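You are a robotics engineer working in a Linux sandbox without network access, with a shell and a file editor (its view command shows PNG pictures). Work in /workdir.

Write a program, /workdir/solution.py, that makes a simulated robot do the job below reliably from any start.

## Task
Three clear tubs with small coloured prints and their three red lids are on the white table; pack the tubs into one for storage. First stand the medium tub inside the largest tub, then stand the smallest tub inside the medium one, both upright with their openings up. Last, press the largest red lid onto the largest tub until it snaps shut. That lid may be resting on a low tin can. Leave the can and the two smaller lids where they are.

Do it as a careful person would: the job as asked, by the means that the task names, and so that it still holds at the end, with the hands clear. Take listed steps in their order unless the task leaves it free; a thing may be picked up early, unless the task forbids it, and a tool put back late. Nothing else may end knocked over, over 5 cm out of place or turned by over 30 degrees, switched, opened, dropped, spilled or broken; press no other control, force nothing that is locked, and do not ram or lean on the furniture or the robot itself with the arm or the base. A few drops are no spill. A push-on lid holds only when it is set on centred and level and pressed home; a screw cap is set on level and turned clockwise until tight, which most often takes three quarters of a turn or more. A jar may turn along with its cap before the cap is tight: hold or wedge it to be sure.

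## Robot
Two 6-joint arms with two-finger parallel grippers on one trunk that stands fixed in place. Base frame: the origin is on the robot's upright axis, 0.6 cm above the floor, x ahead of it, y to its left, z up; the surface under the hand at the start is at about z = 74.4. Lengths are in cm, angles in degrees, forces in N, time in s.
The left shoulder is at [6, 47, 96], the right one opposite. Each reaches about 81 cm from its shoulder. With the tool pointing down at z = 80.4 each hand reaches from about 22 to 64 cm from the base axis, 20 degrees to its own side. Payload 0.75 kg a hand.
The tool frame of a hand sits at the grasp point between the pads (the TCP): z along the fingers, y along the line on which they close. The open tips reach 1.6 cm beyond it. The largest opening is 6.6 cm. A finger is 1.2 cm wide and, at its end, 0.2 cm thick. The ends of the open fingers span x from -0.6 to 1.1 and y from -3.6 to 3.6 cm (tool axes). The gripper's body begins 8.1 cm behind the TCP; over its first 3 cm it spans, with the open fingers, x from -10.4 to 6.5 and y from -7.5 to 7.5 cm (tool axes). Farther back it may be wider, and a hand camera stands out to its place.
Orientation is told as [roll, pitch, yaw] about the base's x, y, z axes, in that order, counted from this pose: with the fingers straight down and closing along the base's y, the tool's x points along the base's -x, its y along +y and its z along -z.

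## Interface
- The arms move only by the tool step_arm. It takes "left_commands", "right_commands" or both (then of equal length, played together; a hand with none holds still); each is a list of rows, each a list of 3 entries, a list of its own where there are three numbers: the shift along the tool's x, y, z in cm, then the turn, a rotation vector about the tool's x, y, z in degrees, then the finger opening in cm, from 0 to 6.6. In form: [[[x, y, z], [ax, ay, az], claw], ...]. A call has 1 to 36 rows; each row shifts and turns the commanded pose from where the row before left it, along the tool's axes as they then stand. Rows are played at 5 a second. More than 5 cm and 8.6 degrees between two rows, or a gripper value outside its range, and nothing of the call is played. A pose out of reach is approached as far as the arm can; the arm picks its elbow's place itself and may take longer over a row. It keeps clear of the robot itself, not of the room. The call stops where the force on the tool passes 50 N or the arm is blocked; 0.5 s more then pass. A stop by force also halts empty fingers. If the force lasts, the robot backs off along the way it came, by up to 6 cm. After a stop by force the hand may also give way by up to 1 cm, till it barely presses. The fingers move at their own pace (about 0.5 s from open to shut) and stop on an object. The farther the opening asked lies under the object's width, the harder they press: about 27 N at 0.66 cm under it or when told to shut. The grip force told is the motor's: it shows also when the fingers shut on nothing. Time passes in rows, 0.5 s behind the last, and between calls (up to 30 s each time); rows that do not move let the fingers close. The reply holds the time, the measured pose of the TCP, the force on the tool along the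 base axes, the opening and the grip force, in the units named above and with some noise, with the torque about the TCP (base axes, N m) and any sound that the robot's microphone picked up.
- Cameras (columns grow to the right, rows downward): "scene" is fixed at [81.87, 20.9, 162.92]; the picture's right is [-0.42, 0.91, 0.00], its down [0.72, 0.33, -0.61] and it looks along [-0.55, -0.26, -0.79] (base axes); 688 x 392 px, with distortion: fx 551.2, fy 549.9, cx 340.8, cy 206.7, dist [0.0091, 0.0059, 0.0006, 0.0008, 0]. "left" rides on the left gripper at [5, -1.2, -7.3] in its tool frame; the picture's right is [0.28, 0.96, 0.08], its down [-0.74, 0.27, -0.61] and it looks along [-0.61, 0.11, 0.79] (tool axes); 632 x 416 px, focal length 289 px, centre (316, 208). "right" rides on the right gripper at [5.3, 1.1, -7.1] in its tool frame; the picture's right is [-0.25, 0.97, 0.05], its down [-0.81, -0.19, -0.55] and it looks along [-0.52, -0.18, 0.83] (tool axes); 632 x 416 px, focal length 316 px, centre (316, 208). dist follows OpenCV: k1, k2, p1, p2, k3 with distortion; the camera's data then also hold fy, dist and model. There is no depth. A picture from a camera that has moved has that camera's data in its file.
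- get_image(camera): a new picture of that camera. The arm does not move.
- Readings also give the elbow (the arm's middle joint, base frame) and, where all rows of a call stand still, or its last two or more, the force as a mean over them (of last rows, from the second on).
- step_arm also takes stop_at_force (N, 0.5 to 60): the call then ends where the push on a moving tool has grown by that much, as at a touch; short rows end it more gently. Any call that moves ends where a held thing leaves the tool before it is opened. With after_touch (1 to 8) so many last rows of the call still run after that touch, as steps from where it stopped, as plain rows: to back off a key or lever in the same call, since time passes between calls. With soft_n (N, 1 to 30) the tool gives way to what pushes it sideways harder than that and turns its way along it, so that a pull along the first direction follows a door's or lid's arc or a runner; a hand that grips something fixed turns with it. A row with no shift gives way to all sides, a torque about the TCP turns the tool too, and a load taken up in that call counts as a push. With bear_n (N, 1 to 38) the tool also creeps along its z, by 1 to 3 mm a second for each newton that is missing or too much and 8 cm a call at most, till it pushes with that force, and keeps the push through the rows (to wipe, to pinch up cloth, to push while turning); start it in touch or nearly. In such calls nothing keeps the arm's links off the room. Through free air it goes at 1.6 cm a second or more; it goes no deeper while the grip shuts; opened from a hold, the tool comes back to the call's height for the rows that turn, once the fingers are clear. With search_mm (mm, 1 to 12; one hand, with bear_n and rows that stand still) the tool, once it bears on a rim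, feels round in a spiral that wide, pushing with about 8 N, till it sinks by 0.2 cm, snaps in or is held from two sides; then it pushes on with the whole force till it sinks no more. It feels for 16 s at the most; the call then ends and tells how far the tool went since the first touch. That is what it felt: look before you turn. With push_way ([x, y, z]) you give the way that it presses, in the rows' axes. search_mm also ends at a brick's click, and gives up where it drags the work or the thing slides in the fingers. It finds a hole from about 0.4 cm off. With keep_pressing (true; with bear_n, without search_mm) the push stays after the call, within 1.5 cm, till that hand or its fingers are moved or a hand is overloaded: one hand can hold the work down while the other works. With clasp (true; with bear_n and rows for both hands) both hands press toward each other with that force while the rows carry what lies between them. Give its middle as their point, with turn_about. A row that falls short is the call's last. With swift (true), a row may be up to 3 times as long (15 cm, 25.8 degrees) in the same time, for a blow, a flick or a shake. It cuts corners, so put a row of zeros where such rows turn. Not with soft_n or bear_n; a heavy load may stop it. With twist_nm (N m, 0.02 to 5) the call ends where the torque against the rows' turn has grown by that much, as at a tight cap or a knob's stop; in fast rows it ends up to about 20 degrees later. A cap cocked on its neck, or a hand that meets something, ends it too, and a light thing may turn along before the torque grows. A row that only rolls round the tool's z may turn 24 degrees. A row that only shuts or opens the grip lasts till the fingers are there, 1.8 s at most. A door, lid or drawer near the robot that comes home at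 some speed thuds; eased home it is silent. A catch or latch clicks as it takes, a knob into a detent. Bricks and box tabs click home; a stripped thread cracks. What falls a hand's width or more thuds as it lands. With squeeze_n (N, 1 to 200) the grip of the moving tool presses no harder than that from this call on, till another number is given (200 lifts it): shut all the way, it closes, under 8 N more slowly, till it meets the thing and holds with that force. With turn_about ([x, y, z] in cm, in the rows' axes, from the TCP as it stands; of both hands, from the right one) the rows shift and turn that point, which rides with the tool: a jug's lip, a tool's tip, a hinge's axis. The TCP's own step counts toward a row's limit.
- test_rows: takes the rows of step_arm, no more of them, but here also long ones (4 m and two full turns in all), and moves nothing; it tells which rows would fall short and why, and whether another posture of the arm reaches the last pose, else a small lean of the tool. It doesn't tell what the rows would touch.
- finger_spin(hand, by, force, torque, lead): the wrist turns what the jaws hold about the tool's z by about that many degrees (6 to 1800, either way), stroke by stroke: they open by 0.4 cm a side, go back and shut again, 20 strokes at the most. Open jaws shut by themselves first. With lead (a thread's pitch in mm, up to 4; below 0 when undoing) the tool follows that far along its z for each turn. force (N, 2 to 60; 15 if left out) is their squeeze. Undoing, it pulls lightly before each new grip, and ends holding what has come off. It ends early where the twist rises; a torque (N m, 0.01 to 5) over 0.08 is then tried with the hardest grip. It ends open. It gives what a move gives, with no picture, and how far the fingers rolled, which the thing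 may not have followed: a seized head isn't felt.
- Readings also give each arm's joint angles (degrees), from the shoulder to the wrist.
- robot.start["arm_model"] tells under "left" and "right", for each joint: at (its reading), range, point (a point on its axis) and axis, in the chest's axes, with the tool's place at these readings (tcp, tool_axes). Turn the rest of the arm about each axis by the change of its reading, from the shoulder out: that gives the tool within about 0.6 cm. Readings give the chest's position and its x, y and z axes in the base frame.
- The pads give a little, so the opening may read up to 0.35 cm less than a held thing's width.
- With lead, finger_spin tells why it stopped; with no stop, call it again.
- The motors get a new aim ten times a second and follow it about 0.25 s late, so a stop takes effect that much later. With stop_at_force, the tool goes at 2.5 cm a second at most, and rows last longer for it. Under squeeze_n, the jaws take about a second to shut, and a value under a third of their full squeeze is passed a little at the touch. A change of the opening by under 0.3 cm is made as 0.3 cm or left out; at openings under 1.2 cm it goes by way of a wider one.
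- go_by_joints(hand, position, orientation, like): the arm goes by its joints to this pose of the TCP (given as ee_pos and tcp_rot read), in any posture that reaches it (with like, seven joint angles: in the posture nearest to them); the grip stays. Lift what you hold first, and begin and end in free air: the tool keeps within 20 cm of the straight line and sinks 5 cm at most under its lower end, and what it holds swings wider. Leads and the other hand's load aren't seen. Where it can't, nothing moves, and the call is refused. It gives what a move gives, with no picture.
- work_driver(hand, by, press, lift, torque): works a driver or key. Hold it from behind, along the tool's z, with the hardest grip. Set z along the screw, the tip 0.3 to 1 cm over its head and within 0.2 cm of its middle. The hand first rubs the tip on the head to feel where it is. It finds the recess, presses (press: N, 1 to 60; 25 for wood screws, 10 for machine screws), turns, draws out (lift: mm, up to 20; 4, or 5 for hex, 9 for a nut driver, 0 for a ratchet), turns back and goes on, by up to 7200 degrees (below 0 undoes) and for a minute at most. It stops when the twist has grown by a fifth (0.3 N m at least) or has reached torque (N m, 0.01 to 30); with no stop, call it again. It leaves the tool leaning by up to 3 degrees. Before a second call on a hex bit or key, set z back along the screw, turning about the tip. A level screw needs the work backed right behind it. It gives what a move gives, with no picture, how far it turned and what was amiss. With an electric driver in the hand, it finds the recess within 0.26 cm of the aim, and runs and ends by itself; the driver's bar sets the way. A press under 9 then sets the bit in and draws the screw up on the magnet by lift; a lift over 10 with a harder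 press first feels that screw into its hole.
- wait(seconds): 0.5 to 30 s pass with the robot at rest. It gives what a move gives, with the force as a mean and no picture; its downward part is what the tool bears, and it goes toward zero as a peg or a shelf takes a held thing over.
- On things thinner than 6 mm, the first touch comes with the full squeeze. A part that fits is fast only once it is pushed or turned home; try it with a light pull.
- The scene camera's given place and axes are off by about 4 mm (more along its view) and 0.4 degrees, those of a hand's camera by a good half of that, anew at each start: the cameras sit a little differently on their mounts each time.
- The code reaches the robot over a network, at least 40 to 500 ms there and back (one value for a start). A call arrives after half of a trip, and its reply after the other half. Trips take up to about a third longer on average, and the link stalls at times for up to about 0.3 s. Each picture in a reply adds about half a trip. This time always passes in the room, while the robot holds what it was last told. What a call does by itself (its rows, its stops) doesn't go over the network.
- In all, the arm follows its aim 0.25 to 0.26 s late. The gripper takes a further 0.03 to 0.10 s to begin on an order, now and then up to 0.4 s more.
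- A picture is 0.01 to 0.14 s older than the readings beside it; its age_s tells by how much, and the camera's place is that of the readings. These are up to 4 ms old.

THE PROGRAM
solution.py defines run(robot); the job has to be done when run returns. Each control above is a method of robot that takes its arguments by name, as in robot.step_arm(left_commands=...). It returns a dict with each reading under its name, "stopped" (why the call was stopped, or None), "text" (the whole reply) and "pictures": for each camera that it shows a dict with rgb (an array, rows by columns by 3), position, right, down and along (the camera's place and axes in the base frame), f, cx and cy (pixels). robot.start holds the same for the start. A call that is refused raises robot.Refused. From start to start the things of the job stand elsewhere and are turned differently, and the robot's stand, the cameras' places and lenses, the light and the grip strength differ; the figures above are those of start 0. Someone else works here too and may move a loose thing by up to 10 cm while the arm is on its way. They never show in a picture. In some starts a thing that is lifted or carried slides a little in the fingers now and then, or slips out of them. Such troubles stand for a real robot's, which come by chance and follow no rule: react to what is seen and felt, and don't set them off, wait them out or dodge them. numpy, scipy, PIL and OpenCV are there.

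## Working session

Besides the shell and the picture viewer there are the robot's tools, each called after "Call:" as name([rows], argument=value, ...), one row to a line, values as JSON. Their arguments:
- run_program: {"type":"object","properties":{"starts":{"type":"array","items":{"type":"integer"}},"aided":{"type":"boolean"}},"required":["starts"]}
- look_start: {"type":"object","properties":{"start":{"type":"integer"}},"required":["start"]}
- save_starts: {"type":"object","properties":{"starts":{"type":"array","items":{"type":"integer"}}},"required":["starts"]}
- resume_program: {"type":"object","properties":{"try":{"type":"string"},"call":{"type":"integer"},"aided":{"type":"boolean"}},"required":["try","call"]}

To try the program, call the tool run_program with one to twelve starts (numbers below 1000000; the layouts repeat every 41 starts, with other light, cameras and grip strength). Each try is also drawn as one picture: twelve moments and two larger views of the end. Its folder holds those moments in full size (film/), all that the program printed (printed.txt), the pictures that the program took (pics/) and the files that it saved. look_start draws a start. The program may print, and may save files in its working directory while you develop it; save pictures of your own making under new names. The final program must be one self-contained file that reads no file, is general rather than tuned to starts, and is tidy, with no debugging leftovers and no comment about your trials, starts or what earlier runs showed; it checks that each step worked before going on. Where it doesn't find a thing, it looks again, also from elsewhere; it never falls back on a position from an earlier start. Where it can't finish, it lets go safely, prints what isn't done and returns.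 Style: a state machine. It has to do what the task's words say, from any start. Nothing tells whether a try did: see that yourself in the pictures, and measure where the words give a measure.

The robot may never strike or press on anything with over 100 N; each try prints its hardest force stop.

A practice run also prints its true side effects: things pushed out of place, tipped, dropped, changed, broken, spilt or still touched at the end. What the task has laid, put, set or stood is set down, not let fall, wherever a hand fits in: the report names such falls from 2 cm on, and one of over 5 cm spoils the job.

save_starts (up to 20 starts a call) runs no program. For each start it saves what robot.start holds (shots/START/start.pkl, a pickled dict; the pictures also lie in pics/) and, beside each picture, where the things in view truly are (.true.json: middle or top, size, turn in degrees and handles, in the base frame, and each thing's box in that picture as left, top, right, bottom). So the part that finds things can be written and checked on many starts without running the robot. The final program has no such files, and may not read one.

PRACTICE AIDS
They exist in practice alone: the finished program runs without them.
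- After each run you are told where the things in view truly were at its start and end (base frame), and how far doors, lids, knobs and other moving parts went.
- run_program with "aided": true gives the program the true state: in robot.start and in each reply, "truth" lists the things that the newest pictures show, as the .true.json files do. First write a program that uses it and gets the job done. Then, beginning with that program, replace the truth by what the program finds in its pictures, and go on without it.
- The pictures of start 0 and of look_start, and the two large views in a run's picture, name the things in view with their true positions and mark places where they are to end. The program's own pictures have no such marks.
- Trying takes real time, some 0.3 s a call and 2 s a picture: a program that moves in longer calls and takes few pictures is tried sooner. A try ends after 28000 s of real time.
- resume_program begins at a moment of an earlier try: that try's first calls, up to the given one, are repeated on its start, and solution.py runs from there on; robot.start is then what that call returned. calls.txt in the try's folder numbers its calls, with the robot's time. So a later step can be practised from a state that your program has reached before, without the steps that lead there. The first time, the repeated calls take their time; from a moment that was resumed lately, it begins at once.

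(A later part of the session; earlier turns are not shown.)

View /workdir/dev/t.png

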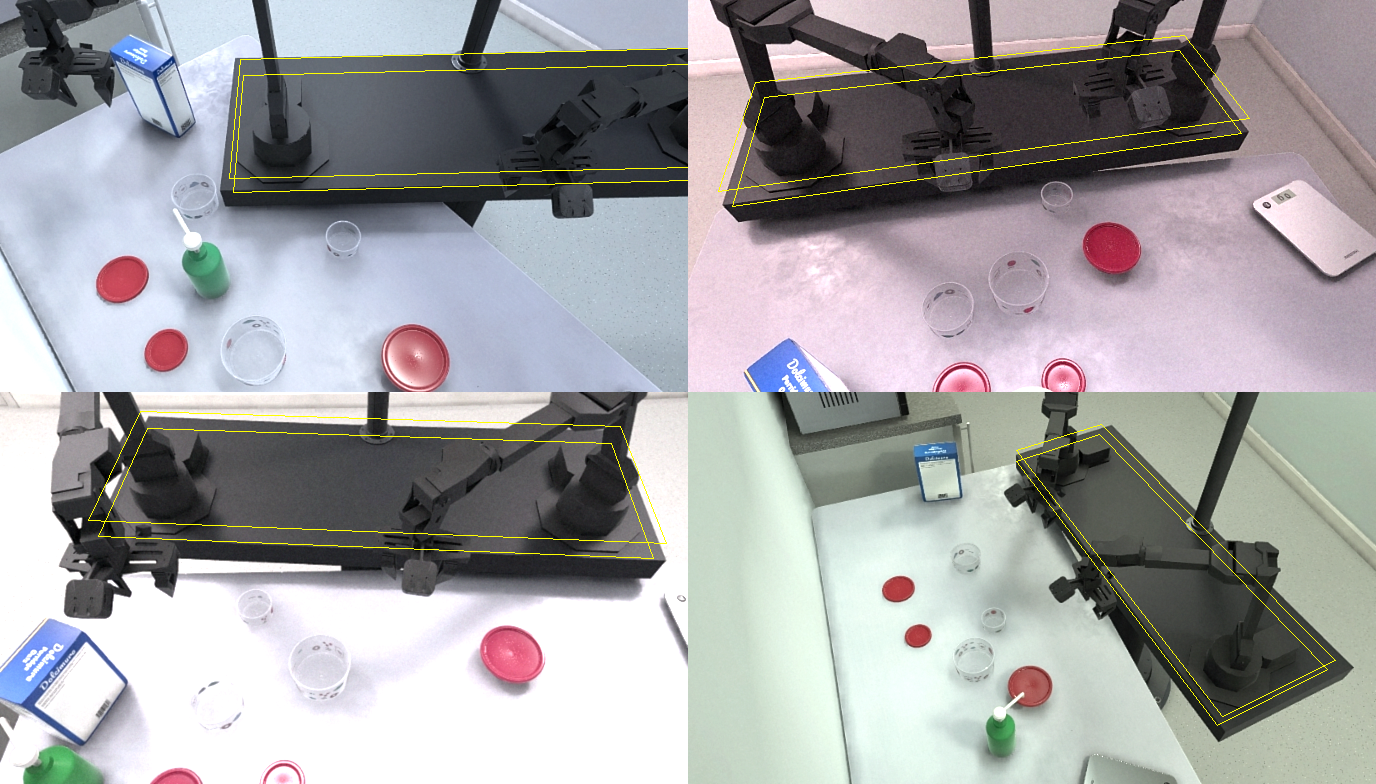

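```bash
cd /workdir; ls; ls dev runs; cd dev; for f in common.py lib0.py kin.py vis0.py vis1.py lib1.py mk.sh; do echo "=== $f"; cat $f; done
```

```text
dev
pics
runs
shots
solution.py
start0
dev:
D.npy
a1.py
a10.py
a11.py
a12.py
a2.py
a3.py
a4.py
a5.py
a6.py
a7.py
a8.py
a9.py
common.py
g0.png
g12.png
g18.png
g6.png
kin.py
lay.pkl
lib0.py
lib1.py
mk.sh
sheet.py
t.png
t2.png
vis0.py
vis1.py
w.npy

runs:
004_start0
005_start2
005_start3
009_start2
010_start2
=== common.py
import pickle, json, glob, os, numpy as np, cv2
def load(s):
    d=pickle.load(open(f'/workdir/shots/{s}/start.pkl','rb'))
    T={}
    for c in ['scene','left','right']:
        for t in json.load(open(f'/workdir/shots/{s}/pics/000_{c}.true.json'))['things']:
            T.setdefault(t['name'],t)
    return d,T
def save(p,rgb): cv2.imwrite(p,np.ascontiguousarray(rgb[...,::-1]) if rgb.ndim==3 else rgb)
def grid(ims,n):
    h=max(i.shape[0] for i in ims); w=max(i.shape[1] for i in ims)
    r=(len(ims)+n-1)//n
    G=np.zeros((r*h,n*w,3),np.uint8)
    for k,i in enumerate(ims):
        if i.ndim==2: i=np.dstack([i]*3)
        G[k//n*h:k//n*h+i.shape[0],k%n*w:k%n*w+i.shape[1]]=i
    return G
=== lib0.py
import numpy as np, cv2, pickle, time
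from scipy.spatial.transform import Rotation as Rot
R0=np.diag([-1.,1,-1])
def rot_of(rpy): return Rot.from_euler('xyz',rpy,degrees=True).as_matrix()@R0
def Rz(a): return Rot.from_euler('z',a,degrees=True).as_matrix()
def Ry(a): return Rot.from_euler('y',a,degrees=True).as_matrix()
def Rx(a): return Rot.from_euler('x',a,degrees=True).as_matrix()
def tool(yaw,tilt=0,roll=0): return Rz(yaw)@Ry(-tilt)@Rx(roll)@R0
SH={'left':np.array([6,47,96.]),'right':np.array([6,-47,96.])}
class Bot:
    def __init__(s,robot):
        s.r=robot; s.last=robot.start; s.log=[]; s.T={}
        s.cmd={h:[np.array(s.last[h+'_ee_pos']),rot_of(s.last[h+'_tcp_rot']),s.last[h+'_width']] for h in SH}
        s.note('start',robot.start)
    def note(s,tag,r):
        for t in r.get('truth',[]) or []:
            s.T[t['name']]=t
        if 'left_ee_pos' in r: s.last=r
        s.log.append((tag,r,{h:list(v) for h,v in s.cmd.items()}))
    def pos(s,h): return np.array(s.last[h+'_ee_pos'])
    def rot(s,h): return rot_of(s.last[h+'_tcp_rot'])
    def move(s,h,p=None,R=None,w=None,step=3.,deg=7.,hold=0,tag='',**kw):
        p0,Ra,w0=s.cmd[h]
        p=p0 if p is None else np.array(p,float); R=Ra if R is None else R; w=w0 if w is None else w
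        rv=Rot.from_matrix(Ra.T@R).as_rotvec()
        n=max(1,int(np.ceil(max(np.linalg.norm(p-p0)/step,np.degrees(np.linalg.norm(rv))/deg))))
        rows=[];Rc=Ra
        for i in range(n):
            rows.append([(Rc.T@(p-p0)/n).tolist(),np.degrees(rv/n).tolist(),float(w)]); Rc=Rc@Rot.from_rotvec(rv/n).as_matrix()
        rows+=[[[0,0,0],[0,0,0],float(w)]]*hold
        t0=time.time()
        for k in range(0,len(rows),36):
            r=s.r.step_arm(**{h+'_commands':rows[k:k+36]},**kw)
            if r['stopped']: break
        s.cmd[h]=[p,R,w]; s.note('move '+tag,r)
        e=Rot.from_matrix(s.rot(h)@R.T).as_rotvec(degrees=True)
        print(f"{tag:12s} t={r['time']:.1f} cmd {p.round(2)} err {(s.pos(h)-p).round(2)} rerr {e.round(1)} F {r[h+'_contact_force']} M {r[h+'_moment']} w {r[h+'_width']} gf {r[h+'_gripper_force']} stop {r['stopped']} real {time.time()-t0:.1f} pics {list(r.get('pictures',{}))}",[l for l in r['text'].split('\n') if not l.startswith(('left_','right_','chest','time'))])
        return r
    def pic(s,c,tag=''):
        t0=time.time(); r=s.r.get_image(camera=c); s.note('pic '+c+' '+tag,r); return r['pictures'][c]
    def show(s,*names):
        for n in names: print('   truth',n,s.T[n]['centre'],s.T[n].get('tilt'),s.T[n].get('foot_top_z'),s.T[n].get('yaw'))
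    def dump(s): pickle.dump(s.log,open('log.pkl','wb'))
=== kin.py
from lib0 import *
from scipy.optimize import least_squares
class Arm:
    def __init__(s,m,chest=np.array([0,0,96.])):
        k=[0,1,3,4,5,6]
        s.at=np.array(m['at'])[k]; s.pt=np.array(m['point'])[k]+chest; s.ax=np.array(m['axis'])[k]; s.ax/=np.linalg.norm(s.ax,axis=1)[:,None]
        s.tcp=np.array(m['tcp'])+chest; s.R=Rot.from_matrix(np.array(m['tool_axes']).T).as_matrix()
    def fk(s,q):
        R=np.eye(3);t=np.zeros(3);P=[];A=[]
        for i in range(6):
            P.append(R@s.pt[i]+t);A.append(R@s.ax[i])
            Ri=cv2.Rodrigues(s.ax[i]*np.radians(q[i]-s.at[i]))[0]
            t=t+R@(s.pt[i]-Ri@s.pt[i]);R=R@Ri
        p=R@s.tcp+t;A=np.array(A)
        return p,R@s.R,np.vstack([np.cross(A,p-np.array(P)).T,A.T])
    def ik(s,p,R,q):
        q=np.array(q,float)
        for i in range(30):
            a,B,J=s.fk(q); e=np.r_[p-a,Rot.from_matrix(R@B.T).as_rotvec()]
            q+=np.degrees(np.clip(np.linalg.lstsq(J,e,rcond=None)[0],-.3,.3))
            if abs(e).max()<1e-6:break
        return q
=== vis0.py
from lib0 import *
from scipy.optimize import least_squares
from scipy import ndimage as ndi
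class View:
    def __init__(s,p):
        s.rgb=p['rgb']; s.o=np.array(p['position'],float)
        s.R=Rot.from_matrix(np.array([p['right'],p['down'],p['along']]).T).as_matrix()
        s.K=np.array([[p['f'],0,p['cx']],[0,p.get('fy',p['f']),p['cy']],[0,0,1]]); s.d=np.array(p.get('dist',np.zeros(5)),float)
    def proj(s,P):
        c=(np.asarray(P,float)-s.o)@s.R; x=c[...,0]/c[...,2];y=c[...,1]/c[...,2]; k1,k2,p1,p2,k3=s.d
        r=x*x+y*y;g=1+r*(k1+r*(k2+r*k3))
        return np.stack([s.K[0,0]*(x*g+2*p1*x*y+p2*(r+2*x*x))+s.K[0,2],s.K[1,1]*(y*g+p1*(r+2*y*y)+2*p2*x*y)+s.K[1,2]],-1)
    def rays(s,uv):
        n=cv2.undistortPoints(np.asarray(uv,float).reshape(-1,1,2),s.K,s.d)[:,0]
        return np.c_[n,np.ones(len(n))]@s.R.T
def lid_edge(v,near):
    f=cv2.GaussianBlur(v.rgb.astype(np.float32),(0,0),1.0)
    red=(f[...,0]-f[...,1])/(f[...,0]+f[...,1]+10)
    m=(red>0.22)&(f[...,0]-f[...,1]>20)
    n,lab,st,cen=cv2.connectedComponentsWithStats(m.astype(np.uint8))
    k=1+np.argmin(np.linalg.norm(cen[1:]-near,axis=1)+1e4*(st[1:,4]<500))
    c=max(cv2.findContours((lab==k).astype(np.uint8),cv2.RETR_EXTERNAL,cv2.CHAIN_APPROX_NONE)[0],key=len)[:,0].astype(float)
    c=ndi.gaussian_filter1d(c,3,axis=0,mode='wrap');t=np.roll(c,-2,0)-np.roll(c,2,0);t/=np.linalg.norm(t,axis=1)[:,None]
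    nn=np.c_[-t[:,1],t[:,0]]
    if ((c-c.mean(0))*nn).sum()<0: nn=-nn
    s=np.arange(-4,4.01,.25);P=c[:,None]+s[None,:,None]*nn[:,None]
    S=cv2.remap(f,P[...,0].astype(np.float32),P[...,1].astype(np.float32),cv2.INTER_LINEAR)
    d=S[...,0]-S[...,1]; a=(d-d[:,-1:])/(d[:,:1]-d[:,-1:]+1e-6)
    off=s[0]+(a.sum(1)-.5)*.25
    ok=(S[:,-1,1]>55)&(abs(off)<2.5)
    return (c+off[:,None]*nn)[ok]
def lid_res(v,rays,c,n,rings):
    out=[]
    for r,z in rings:
        t=((c+n*z-v.o)@n)/(rays@n); P=v.o+rays*t[:,None]-c-n*z
        out.append(np.linalg.norm(P,axis=1)-r)
    return np.min(out,0)
def nrm(a): n=np.array([a[0],a[1],1.]); return n/np.linalg.norm(n)
=== vis1.py
UP=np.array([0,0,1.])
def samp(im,uv):
    q=np.clip(uv,-9,9999).astype(np.float32)
    return cv2.remap(im,q.reshape(-1,q.shape[-2],2),None,cv2.INTER_LINEAR).reshape(q.shape[:-1]+im.shape[2:])
def circ(n,nr=UP):
    a=np.arange(n)*2*np.pi/n;u=np.cross([0,1,0],nr);u/=np.linalg.norm(u);return np.outer(np.cos(a),u)+np.outer(np.sin(a),np.cross(nr,u))
def lattice(*ax): return np.stack(np.meshgrid(*ax,indexing='ij'),-1).reshape(-1,len(ax))
def span(h,s): n=int(round(h/s));return np.arange(-n,n+1)*s
def finger_offset(v,p,R):
    x0,x1,t,ax,ay,cx,cy=.745,-.215,.265,.205,.42,-.357,.098; P=[];D=[]
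    for sg in (-1,1):
        m=np.array([1,sg,1])
        for a,d,ts in (([x0,3.3+t,1.6],[-ax,-ay,1],-np.linspace(.25,2.2,8)),([x0,3.3,1.6],[x1-x0,0,0],np.linspace(.2,.8,6)),([x1,3.3,1.6],[cx,cy,-1],np.linspace(.25,2.2,8))):
            for u in ts: P.append((np.array(a)+u*np.array(d))*m);D.append(np.array(d)*m*sg)
    P=p+np.array(P)@R.T;D=np.array(D)@R.T
    g=cv2.GaussianBlur(v.rgb.max(2).astype(np.float32),(0,0),1.0)
    t=v.proj(P+.01*D)-v.proj(P);t/=np.linalg.norm(t,axis=-1,keepdims=True);n=t[:,::-1]*[-1,1]
    O=lattice(span(.7,.07),span(.7,.07),span(1.2,.15))@v.R.T;uv=v.proj(P[None]-O[:,None])
    o=O[np.clip(np.log(samp(g,uv+3*n)+5)-np.log(samp(g,uv-3*n)+5),-.5,.5).mean(1).argmax()]
    uv=v.proj(P-o);s=span(4,.1)
    pr=samp(g,uv[:,None]+(s[:,None]+.7)*n[:,None])-samp(g,uv[:,None]+(s[:,None]-.7)*n[:,None]);e=uv+s[pr.argmax(1)][:,None]*n
    f=least_squares(lambda o:((v.proj(P-o)-e)*n).sum(1),o,loss='soft_l1',f_scale=.5)
    return R.T@f.x,np.median(abs(f.fun))
def rim_fit(v,c0,r,n0=UP,xy=2.5,dz=1.2,dbg=False):
    g=v.rgb.astype(np.float32).mean(2);px=v.K[0,0]/np.linalg.norm(c0-v.o)
    mx=cv2.GaussianBlur(v.rgb.max(2),(0,0),1.5);ok=cv2.erode((mx>.5*np.percentile(mx,80)).astype(np.float32),np.ones((9,9)),borderValue=0)
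    L=np.log(g+20);L1=cv2.GaussianBlur(L,(0,0),max(.8,.09*px));L0=cv2.GaussianBlur(L,(0,0),max(.7,.05*px))
    d=max(.3,2.5/px)
    def ridge(L,c,C,rr):
        U=[v.proj(c+C*(rr+k*d)) for k in (-1,0,1)];a,m,b=[samp(L,u) for u in U];w=samp(ok,U[0])*samp(ok,U[2])
        return (2*m-a-b-.6*abs(a-b))*w,w
    C=circ(48,n0);ray=(c0-v.o)/abs(c0-v.o)[2];G=lattice(span(xy,.15),span(xy,.15),span(dz,.4));G=c0+G*[1,1,0]+G[:,2:]*ray
    sc=np.concatenate([np.tanh(ridge(L1,g[:,None],C,r)[0]/.04).clip(-.2,1).mean(1) for g in np.array_split(G,len(G)//20000+1)])
    c=G[sc.argmax()];n=n0;N=180
    for half in (.45,.3,.2,.15):
        C=circ(N,n);s=span(half,.015);R_,w=ridge(L0,c,C[:,None],r+s[:,None]);R_=ndi.gaussian_filter1d(np.clip(R_,-.05,.4),2,axis=0,mode='wrap')
        j=R_.argmax(1);h=R_.max(1);good=(w.min(1)>.9)&(j>0)&(j<len(s)-1)&(h>.004)
        if good.sum()<25: return None
        ry=(c+C*(r+s[j])[:,None]-v.o)[good];wt=np.sqrt(np.clip(h[good]/.04,0,1))
        f=least_squares(lambda x:np.r_[wt*lid_res(v,ry,x[:3],nrm(x[3:]),[(r,0)]),.3*(x[3:]-n0[:2]/n0[2])],np.r_[c,n[:2]/n[2]],loss='cauchy',f_scale=.04)
        c,n=f.x[:3],nrm(f.x[3:])
    inl=(abs(f.fun[:-2])/wt<.06).sum()
    out=dict(c=c,n=n,seen=(w.min(1)>.9).mean(),inl=inl/max(1,(w.min(1)>.9).sum()),sc=sc.max(),h=np.median(h[good]))
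    if dbg:
        im=samp(L,v.proj(c+circ(700,n)[None]*(r+span(.8,.02))[:,None,None]));im=cv2.GaussianBlur(im,(0,0),2,sigmaY=.3)
        out['im']=np.clip((im-np.median(im,0))*900+128,0,255).astype(np.uint8)
    return out
=== lib1.py
PLAY=np.array([0.13,0.95,0.42,0.15,0.28,0.17])
class Hand:
    def __init__(s,b,h):
        s.b=b;s.h=h;s.arm=Arm(b.r.start['arm_model'][h]); s.cmd=s.q().copy(); s.mid=np.array([0,-.25,.1,0,-.15,0]); s.w=6.6
        s.aim=s.arm.fk(s.cmd)[:2]
    def q(s):
        q=np.array(s.b.last[s.h+'_joint angles'])[[0,1,3,4,5,6]]
        return s.arm.ik(s.b.pos(s.h),s.b.rot(s.h),q)
    def go(s,p=None,R=None,w=None,step=2.2,deg=4.5,hold=1,tag='',free=True,**kw):
        h=s.h;p0,Ra=s.aim
        p=p0 if p is None else np.array(p,float); R=Ra if R is None else R; s.w=s.w if w is None else w
        rv=Rot.from_matrix(Ra.T@R).as_rotvec()
        n=max(1,int(np.ceil(max(np.linalg.norm(p-p0)/step,np.degrees(np.linalg.norm(rv))/deg))))
        q0=q=s.q();rows=[];c=s.cmd
        for i in range(1,n+1):
            qn=s.arm.ik(p0+(p-p0)*i/n,Ra@Rot.from_rotvec(rv*i/n).as_matrix(),q)
            d=qn-q; cn=np.where(abs(d)>0.04,qn+s.mid+np.sign(d)*PLAY,c)
            pa,A,_=s.arm.fk(c);pb,B,_=s.arm.fk(cn)
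            rows.append([(A.T@(pb-pa)).tolist(),Rot.from_matrix(A.T@B).as_rotvec(degrees=True).tolist(),float(s.w)])
            q=np.where(abs(d)>0.04,qn,q);c=cn
        rows+=[[[0,0,0],[0,0,0],float(s.w)]]*hold
        for k in range(0,len(rows),36):
            r=s.b.r.step_arm(**{h+'_commands':rows[k:k+36]},**kw)
            if r['stopped']: break
        s.cmd=c;s.aim=(p,R); s.b.cmd[h]=[*s.arm.fk(c)[:2],s.w]; s.b.note('go '+tag,r)
        q1=s.q();lag=c-q1
        if free:
            side=np.sign(c-q-s.mid); moved=(abs(q1-q0)>0.12)&(abs(d)>0.04)
            s.mid=np.where(moved,lag-side*PLAY,np.clip(s.mid,lag-PLAY,lag+PLAY))
        s.tell(tag,r,f"aim {p.round(2)} err {(s.b.pos(h)-p).round(2)} rerr {Rot.from_matrix(s.b.rot(h)@R.T).as_rotvec(degrees=True).round(1)} lag {lag.round(1)}")
        return r
    def tell(s,tag,r,x=''):
        h=s.h
        print(f"{tag:10s} t={r['time']:.1f} {x or r[h+'_ee_pos']} F {r[h+'_contact_force']} w {r[h+'_width']} gf {r[h+'_gripper_force']}",r['stopped'] or '',*[l for l in r['text'].split('\n') if not l.startswith(('left_','right_','chest','time')) and 'joints allow' not in l])
    def reach(s,p=None,R=None,tol=.2,**kw):
        s.go(p,R,**kw)
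        for i in range(3):
            if np.linalg.norm(s.b.pos(s.h)-s.aim[0])<tol: break
            s.go(tag=' trim')
    def raw(s,rows,tag='',**kw):
        r=s.b.r.step_arm(**{s.h+'_commands':rows},**kw); s.b.note('raw '+tag,r); s.tell(tag,r); return r
    def grip(s,w,**kw):
        s.w=w; return s.raw([[[0,0,0],[0,0,0],w]]*3,'grip',**kw)
RINGS=[(6.05,0),(6.0,0.85),(5.85,1.0)]
def see_lid(b,cam,c0,tag=''):
    v=View(b.pic(cam,tag)); E=lid_edge(v,v.proj(c0)); E=E[(E.min(1)>4)&(E[:,0]<v.rgb.shape[1]-5)&(E[:,1]<v.rgb.shape[0]-5)]; ry=v.rays(E)
    f=least_squares(lambda x:lid_res(v,ry,x[:3],nrm(x[3:]),RINGS),np.r_[c0,0,0],loss='soft_l1',f_scale=.03)
    print('   lid',cam,len(E),f.x[:3].round(2),'tilt',np.degrees(f.x[3:]).round(1),'res %.3f'%np.median(abs(f.fun))); b.show('large lid')
    return f.x[:3],nrm(f.x[3:])
=== mk.sh
cd /workdir; cat dev/lib0.py > solution.py; for f in kin vis0 vis1 lib1; do grep -v "^from lib0" dev/$f.py >> solution.py; done; cat >> solution.py
```

```bash
cd /workdir/dev; for f in a6.py a7.py a8.py sheet.py; do echo "=== $f"; cat $f; done
```

```text
=== a6.py
from common import *; from vis0 import *
import sys
np.set_printoptions(precision=2,suppress=True,linewidth=200)
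TUBS={'large':(5.6,6.7),'medium':(4.65,5.5),'small':(3.5,4.3)}
def samp(im,uv):
    q=np.clip(uv,-9,9999).astype(np.float32)
    return cv2.remap(im,q.reshape(-1,q.shape[-2],2),None,cv2.INTER_LINEAR).reshape(q.shape[:-1]+im.shape[2:])
def circ(n): a=np.arange(n)*2*np.pi/n; return np.c_[np.cos(a),np.sin(a),0*a]
FL=float(os.environ.get('FL',.02));DR=float(os.environ.get('DR',0))
UP=np.array([0,0,1.])
def cands(v,z0,box):
    f=v.rgb.astype(np.float32);L=cv2.GaussianBlur(np.log(f.mean(2)+20),(0,0),.6)
    med=cv2.medianBlur(v.rgb,15).astype(np.float32);mg=med.mean(2)
    white=np.median(med[mg>np.percentile(mg,60)],0);rel=med/white
    plain=((rel.mean(2)>.42)&(np.ptp(rel,axis=2)<.2*rel.mean(2))).astype(np.float32)
    s=cv2.GaussianBlur(f,(0,0),.9);dd=(1-s/(med+1)).max(2);dark=np.clip((dd-.035)/.12,0,1)
    _,lab,st,_=cv2.connectedComponentsWithStats(((dd>.1)|(plain==0)).astype(np.uint8))
    big=st[:,2:4].max(1)>28;big[np.unique(lab[(s/white).max(2)<.42])]=True;big[0]=False
    dark*=cv2.erode((~big[lab]).astype(np.uint8),np.ones((7,7)))
    soft=cv2.GaussianBlur(dark,(0,0),1.0)
    bg=np.log(cv2.GaussianBlur(cv2.medianBlur(v.rgb,9).astype(np.float32).mean(2),(0,0),1)+20)
    noise=np.median(abs(L-cv2.GaussianBlur(L,(0,0),2))[plain>0])
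    G=np.stack(np.meshgrid(np.arange(box[0],box[1],1.),np.arange(box[2],box[3],1.),[z0]),-1).reshape(-1,3)
    G=G[samp(cv2.dilate(plain,np.ones((15,15))),v.proj(G[:,None]+2*UP))[:,0]>0]
    out={};C=circ(32);sub=np.stack(np.meshgrid(*[np.arange(-.4,.41,.2)]*2,[0]),-1).reshape(-1,3)
    for n,(r,H) in TUBS.items():
        pr=np.sqrt(np.mean([samp(soft,v.proj(G[:,None]+C*r*(.9+.08*t)+UP*H*t)) for t in (.4,.6)],0).reshape(len(G),4,8).mean(2)).mean(1)
        away=(G-v.o)/abs(G-v.o)[:,2:]@C.T
        uo=v.proj(G[:,None]+C*(r+1.3)+UP*H*np.clip(.5+2.5*away,0,1)[...,None])
        outer=np.sqrt(samp(soft,uo).reshape(len(G),4,8).mean(2)).mean(1)
        k=np.argsort(-(pr-.7*outer))[:800]
        ui=v.proj(G[k,None]+C*r*.6+UP*H/2)
        a,b=np.log(np.median(samp(s,uo[k]),1)+10),np.log(np.median(samp(s,ui),1)+10)
        tone=np.clip(abs((a-b).mean(1)),0,.3);hue=np.clip(np.ptp(a-b,axis=1),0,.1);pl=samp(plain,ui).mean(1)
        P=(G[k,None]+sub).reshape(-1,3);u=v.proj(P[:,None]+circ(64)*(r+DR)+UP*H)
        t=np.roll(u,1,1)-np.roll(u,-1,1);nn=t[...,::-1]*[1,-1]/np.linalg.norm(t,axis=2,keepdims=True)*2.0
        L2=np.maximum(L,bg-FL);m=samp(L,u);p,q=m-samp(L2,u+nn),m-samp(L2,u-nn)
        ok=samp(plain,u)
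        rid=np.tanh((p+q-.5*abs(p-q))/(8*noise))*ok*(abs(p-q)<.25)
        rim=rid.mean(1).reshape(len(k),-1);j=rim.argmax(1);i=np.arange(len(k))*len(sub)+j
        low=np.sort(rid[i].reshape(len(k),8,8).mean(2),1)[:,:4].mean(1)
        rd=np.sqrt(samp(dark,u[i]).mean(1))
        out[n]=(P[i],np.c_[rim.max(1),low,pr[k],outer[k],rd,tone,hue,pl,np.median(rim,1)])
    return out
W=np.array([1,0,1.5,-1,-.3,-.5,-2,.3,0])
if __name__=='__main__':
    D=[]
    for s in range(120):
        d,T=load(s); v=View(d['pictures']['scene']);t0=time.time()
        for n,(P,F) in cands(v,75,(0,85,-125,125)).items():
            sc=F@W;got=[]
            for i in np.argsort(-sc):
                if any(np.linalg.norm(P[i]-P[j])<1.5 for j in got): continue
                got.append(i)
                ds={m:np.hypot(*(np.array(T[m+' printed tub']['centre'][:2])-P[i,:2])) for m in TUBS}
                c=np.array(T[n+' printed tub']['centre']);c[2]=T[n+' printed tub']['foot_top_z'][1]-.1;c=v.o+(c-v.o)*(75+TUBS[n][1]-v.o[2])/(c[2]-v.o[2])
                D.append([s,list(TUBS).index(n),*P[i,:2],np.hypot(*(c-P[i])[:2]),min(ds.values()),sc[i],*F[i]])
                if len(got)>25:break
    print(time.time()-t0);np.save('D.npy',np.array(D))
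=== a7.py
import numpy as np
from scipy.optimize import minimize
np.set_printoptions(precision=2,suppress=True,linewidth=200)
D=np.load('D.npy');y=np.zeros(len(D))
for s in range(120):
    for k in range(3):
        i=np.where((D[:,0]==s)&(D[:,1]==k)&(D[:,4]<3.3))[0]
        if len(i): y[i[0]]=1
        else: print('missing',s,k)
def ev(sc):
    R=[]
    for s in range(120):
        for k in range(3):
            m=(D[:,0]==s)&(D[:,1]==k)
            if (m&(y==1)).any(): R.append([s,k,sc[m&(y==1)][0],sc[m&(y==0)&(D[:,4]>3.3)].max(),sc[m&(D[:,5]>10)].max(),D[m&(y==1),4][0]])
    R=np.array(R);print(R[np.argsort(R[:,2]-R[:,3])[:8]],np.percentile(R[:,2],[0,1,5,50]),np.percentile(R[:,3],[50,95,99,100]),np.percentile(R[:,4],[50,95,99,100]),np.percentile(R[:,5],[50,95,100]))
ev(D[:,6])
X=np.c_[D[:,7:],np.ones(len(D))]
w=minimize(lambda w:np.logaddexp(0,-(2*y-1)*(X@w)).sum()+.002*w[:-1]@w[:-1],np.zeros(X.shape[1])).x;print(w,w/w[0]);np.save("w.npy",w[:-1]/w[0]);ev(X[:,:-1]@w[:-1]/w[0])
=== a8.py
from common import *; from vis0 import *
from a6 import TUBS
D=np.load('D.npy');w=np.load("w.npy");sc=D[:,7:]@w
def crop(s,k,xy,txt):
    d,T=load(s); v=View(d['pictures']['scene']);r,H=list(TUBS.values())[k]
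    if xy is None: xy=T[list(TUBS)[k]+' printed tub']['centre'][:2]
    c=np.r_[xy,75+H/2];u=v.proj(c);n=int(v.K[0,0]/np.linalg.norm(c-v.o)*r*4)
    im=cv2.getRectSubPix(v.rgb,(n,n),(float(u[0]),float(u[1]))).astype(float)
    im=cv2.resize(np.clip((im/np.median(im)-1)*300+140,0,255).astype(np.uint8),(170,170),interpolation=cv2.INTER_CUBIC)
    a=np.linspace(0,6.28,13)
    for q in (v.proj(c+np.c_[r*np.cos(a),r*np.sin(a),0*a+H/2])-u+n/2)*170/n: cv2.circle(im,tuple(q.astype(int).tolist()),1,(255,255,0),-1)
    cv2.putText(im,f'{s} {k} {txt}',(2,12),0,.45,(0,255,0));return im
ims=[crop(s,k,None,'miss') for s,k in ((31,0),(80,1),(83,1),(83,2))]
best=[]
for s in range(120):
    for k in range(3):
        i=np.where((D[:,0]==s)&(D[:,1]==k)&(D[:,4]<3.3))[0]
        if len(i): best.append(i[sc[i].argmax()])
for i in sorted(best,key=lambda i:sc[i])[:12]: ims.append(crop(int(D[i,0]),int(D[i,1]),D[i,2:4],'T%.2f'%sc[i]))
for i in [i for i in np.argsort(-sc) if D[i,4]>3.3][:24]: ims.append(crop(int(D[i,0]),int(D[i,1]),D[i,2:4],'F%.2f'%sc[i]))
save('t.png',grid(ims,8))
=== sheet.py
import sys; from common import *
def sheet(run,sel=None,cams=('left','right'),sc=.75,n=3,out='t.png'):
    fs=[f for f in sorted(glob.glob(f'/workdir/runs/{run}*/pics/*.png')) if any(c in f.split('/')[-1] for c in cams)]
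    if sel: fs=[f for f in fs if sel[0]<=int(f.split('/')[-1].split('_')[0])<=sel[1]]
    ims=[]
    for f in fs[:12 if sc>.6 else 24]:
        i=cv2.imread(f)[...,::-1].astype(float);i=np.clip(i*200/np.percentile(i,90),0,255).astype(np.uint8)
        i=cv2.resize(i,None,fx=sc,fy=sc,interpolation=cv2.INTER_AREA);cv2.putText(i,f.split('/')[-1][:-4],(4,i.shape[0]-6),0,.5,(0,255,0));ims.append(i)
    save(out,grid(ims,n))
if __name__=='__main__':
    a=sys.argv;sheet(a[1],(int(a[2]),int(a[3])),a[4].split(',') if len(a)>4 else ('left','right'),*((float(a[5]),int(a[6])) if len(a)>5 else ()))
```

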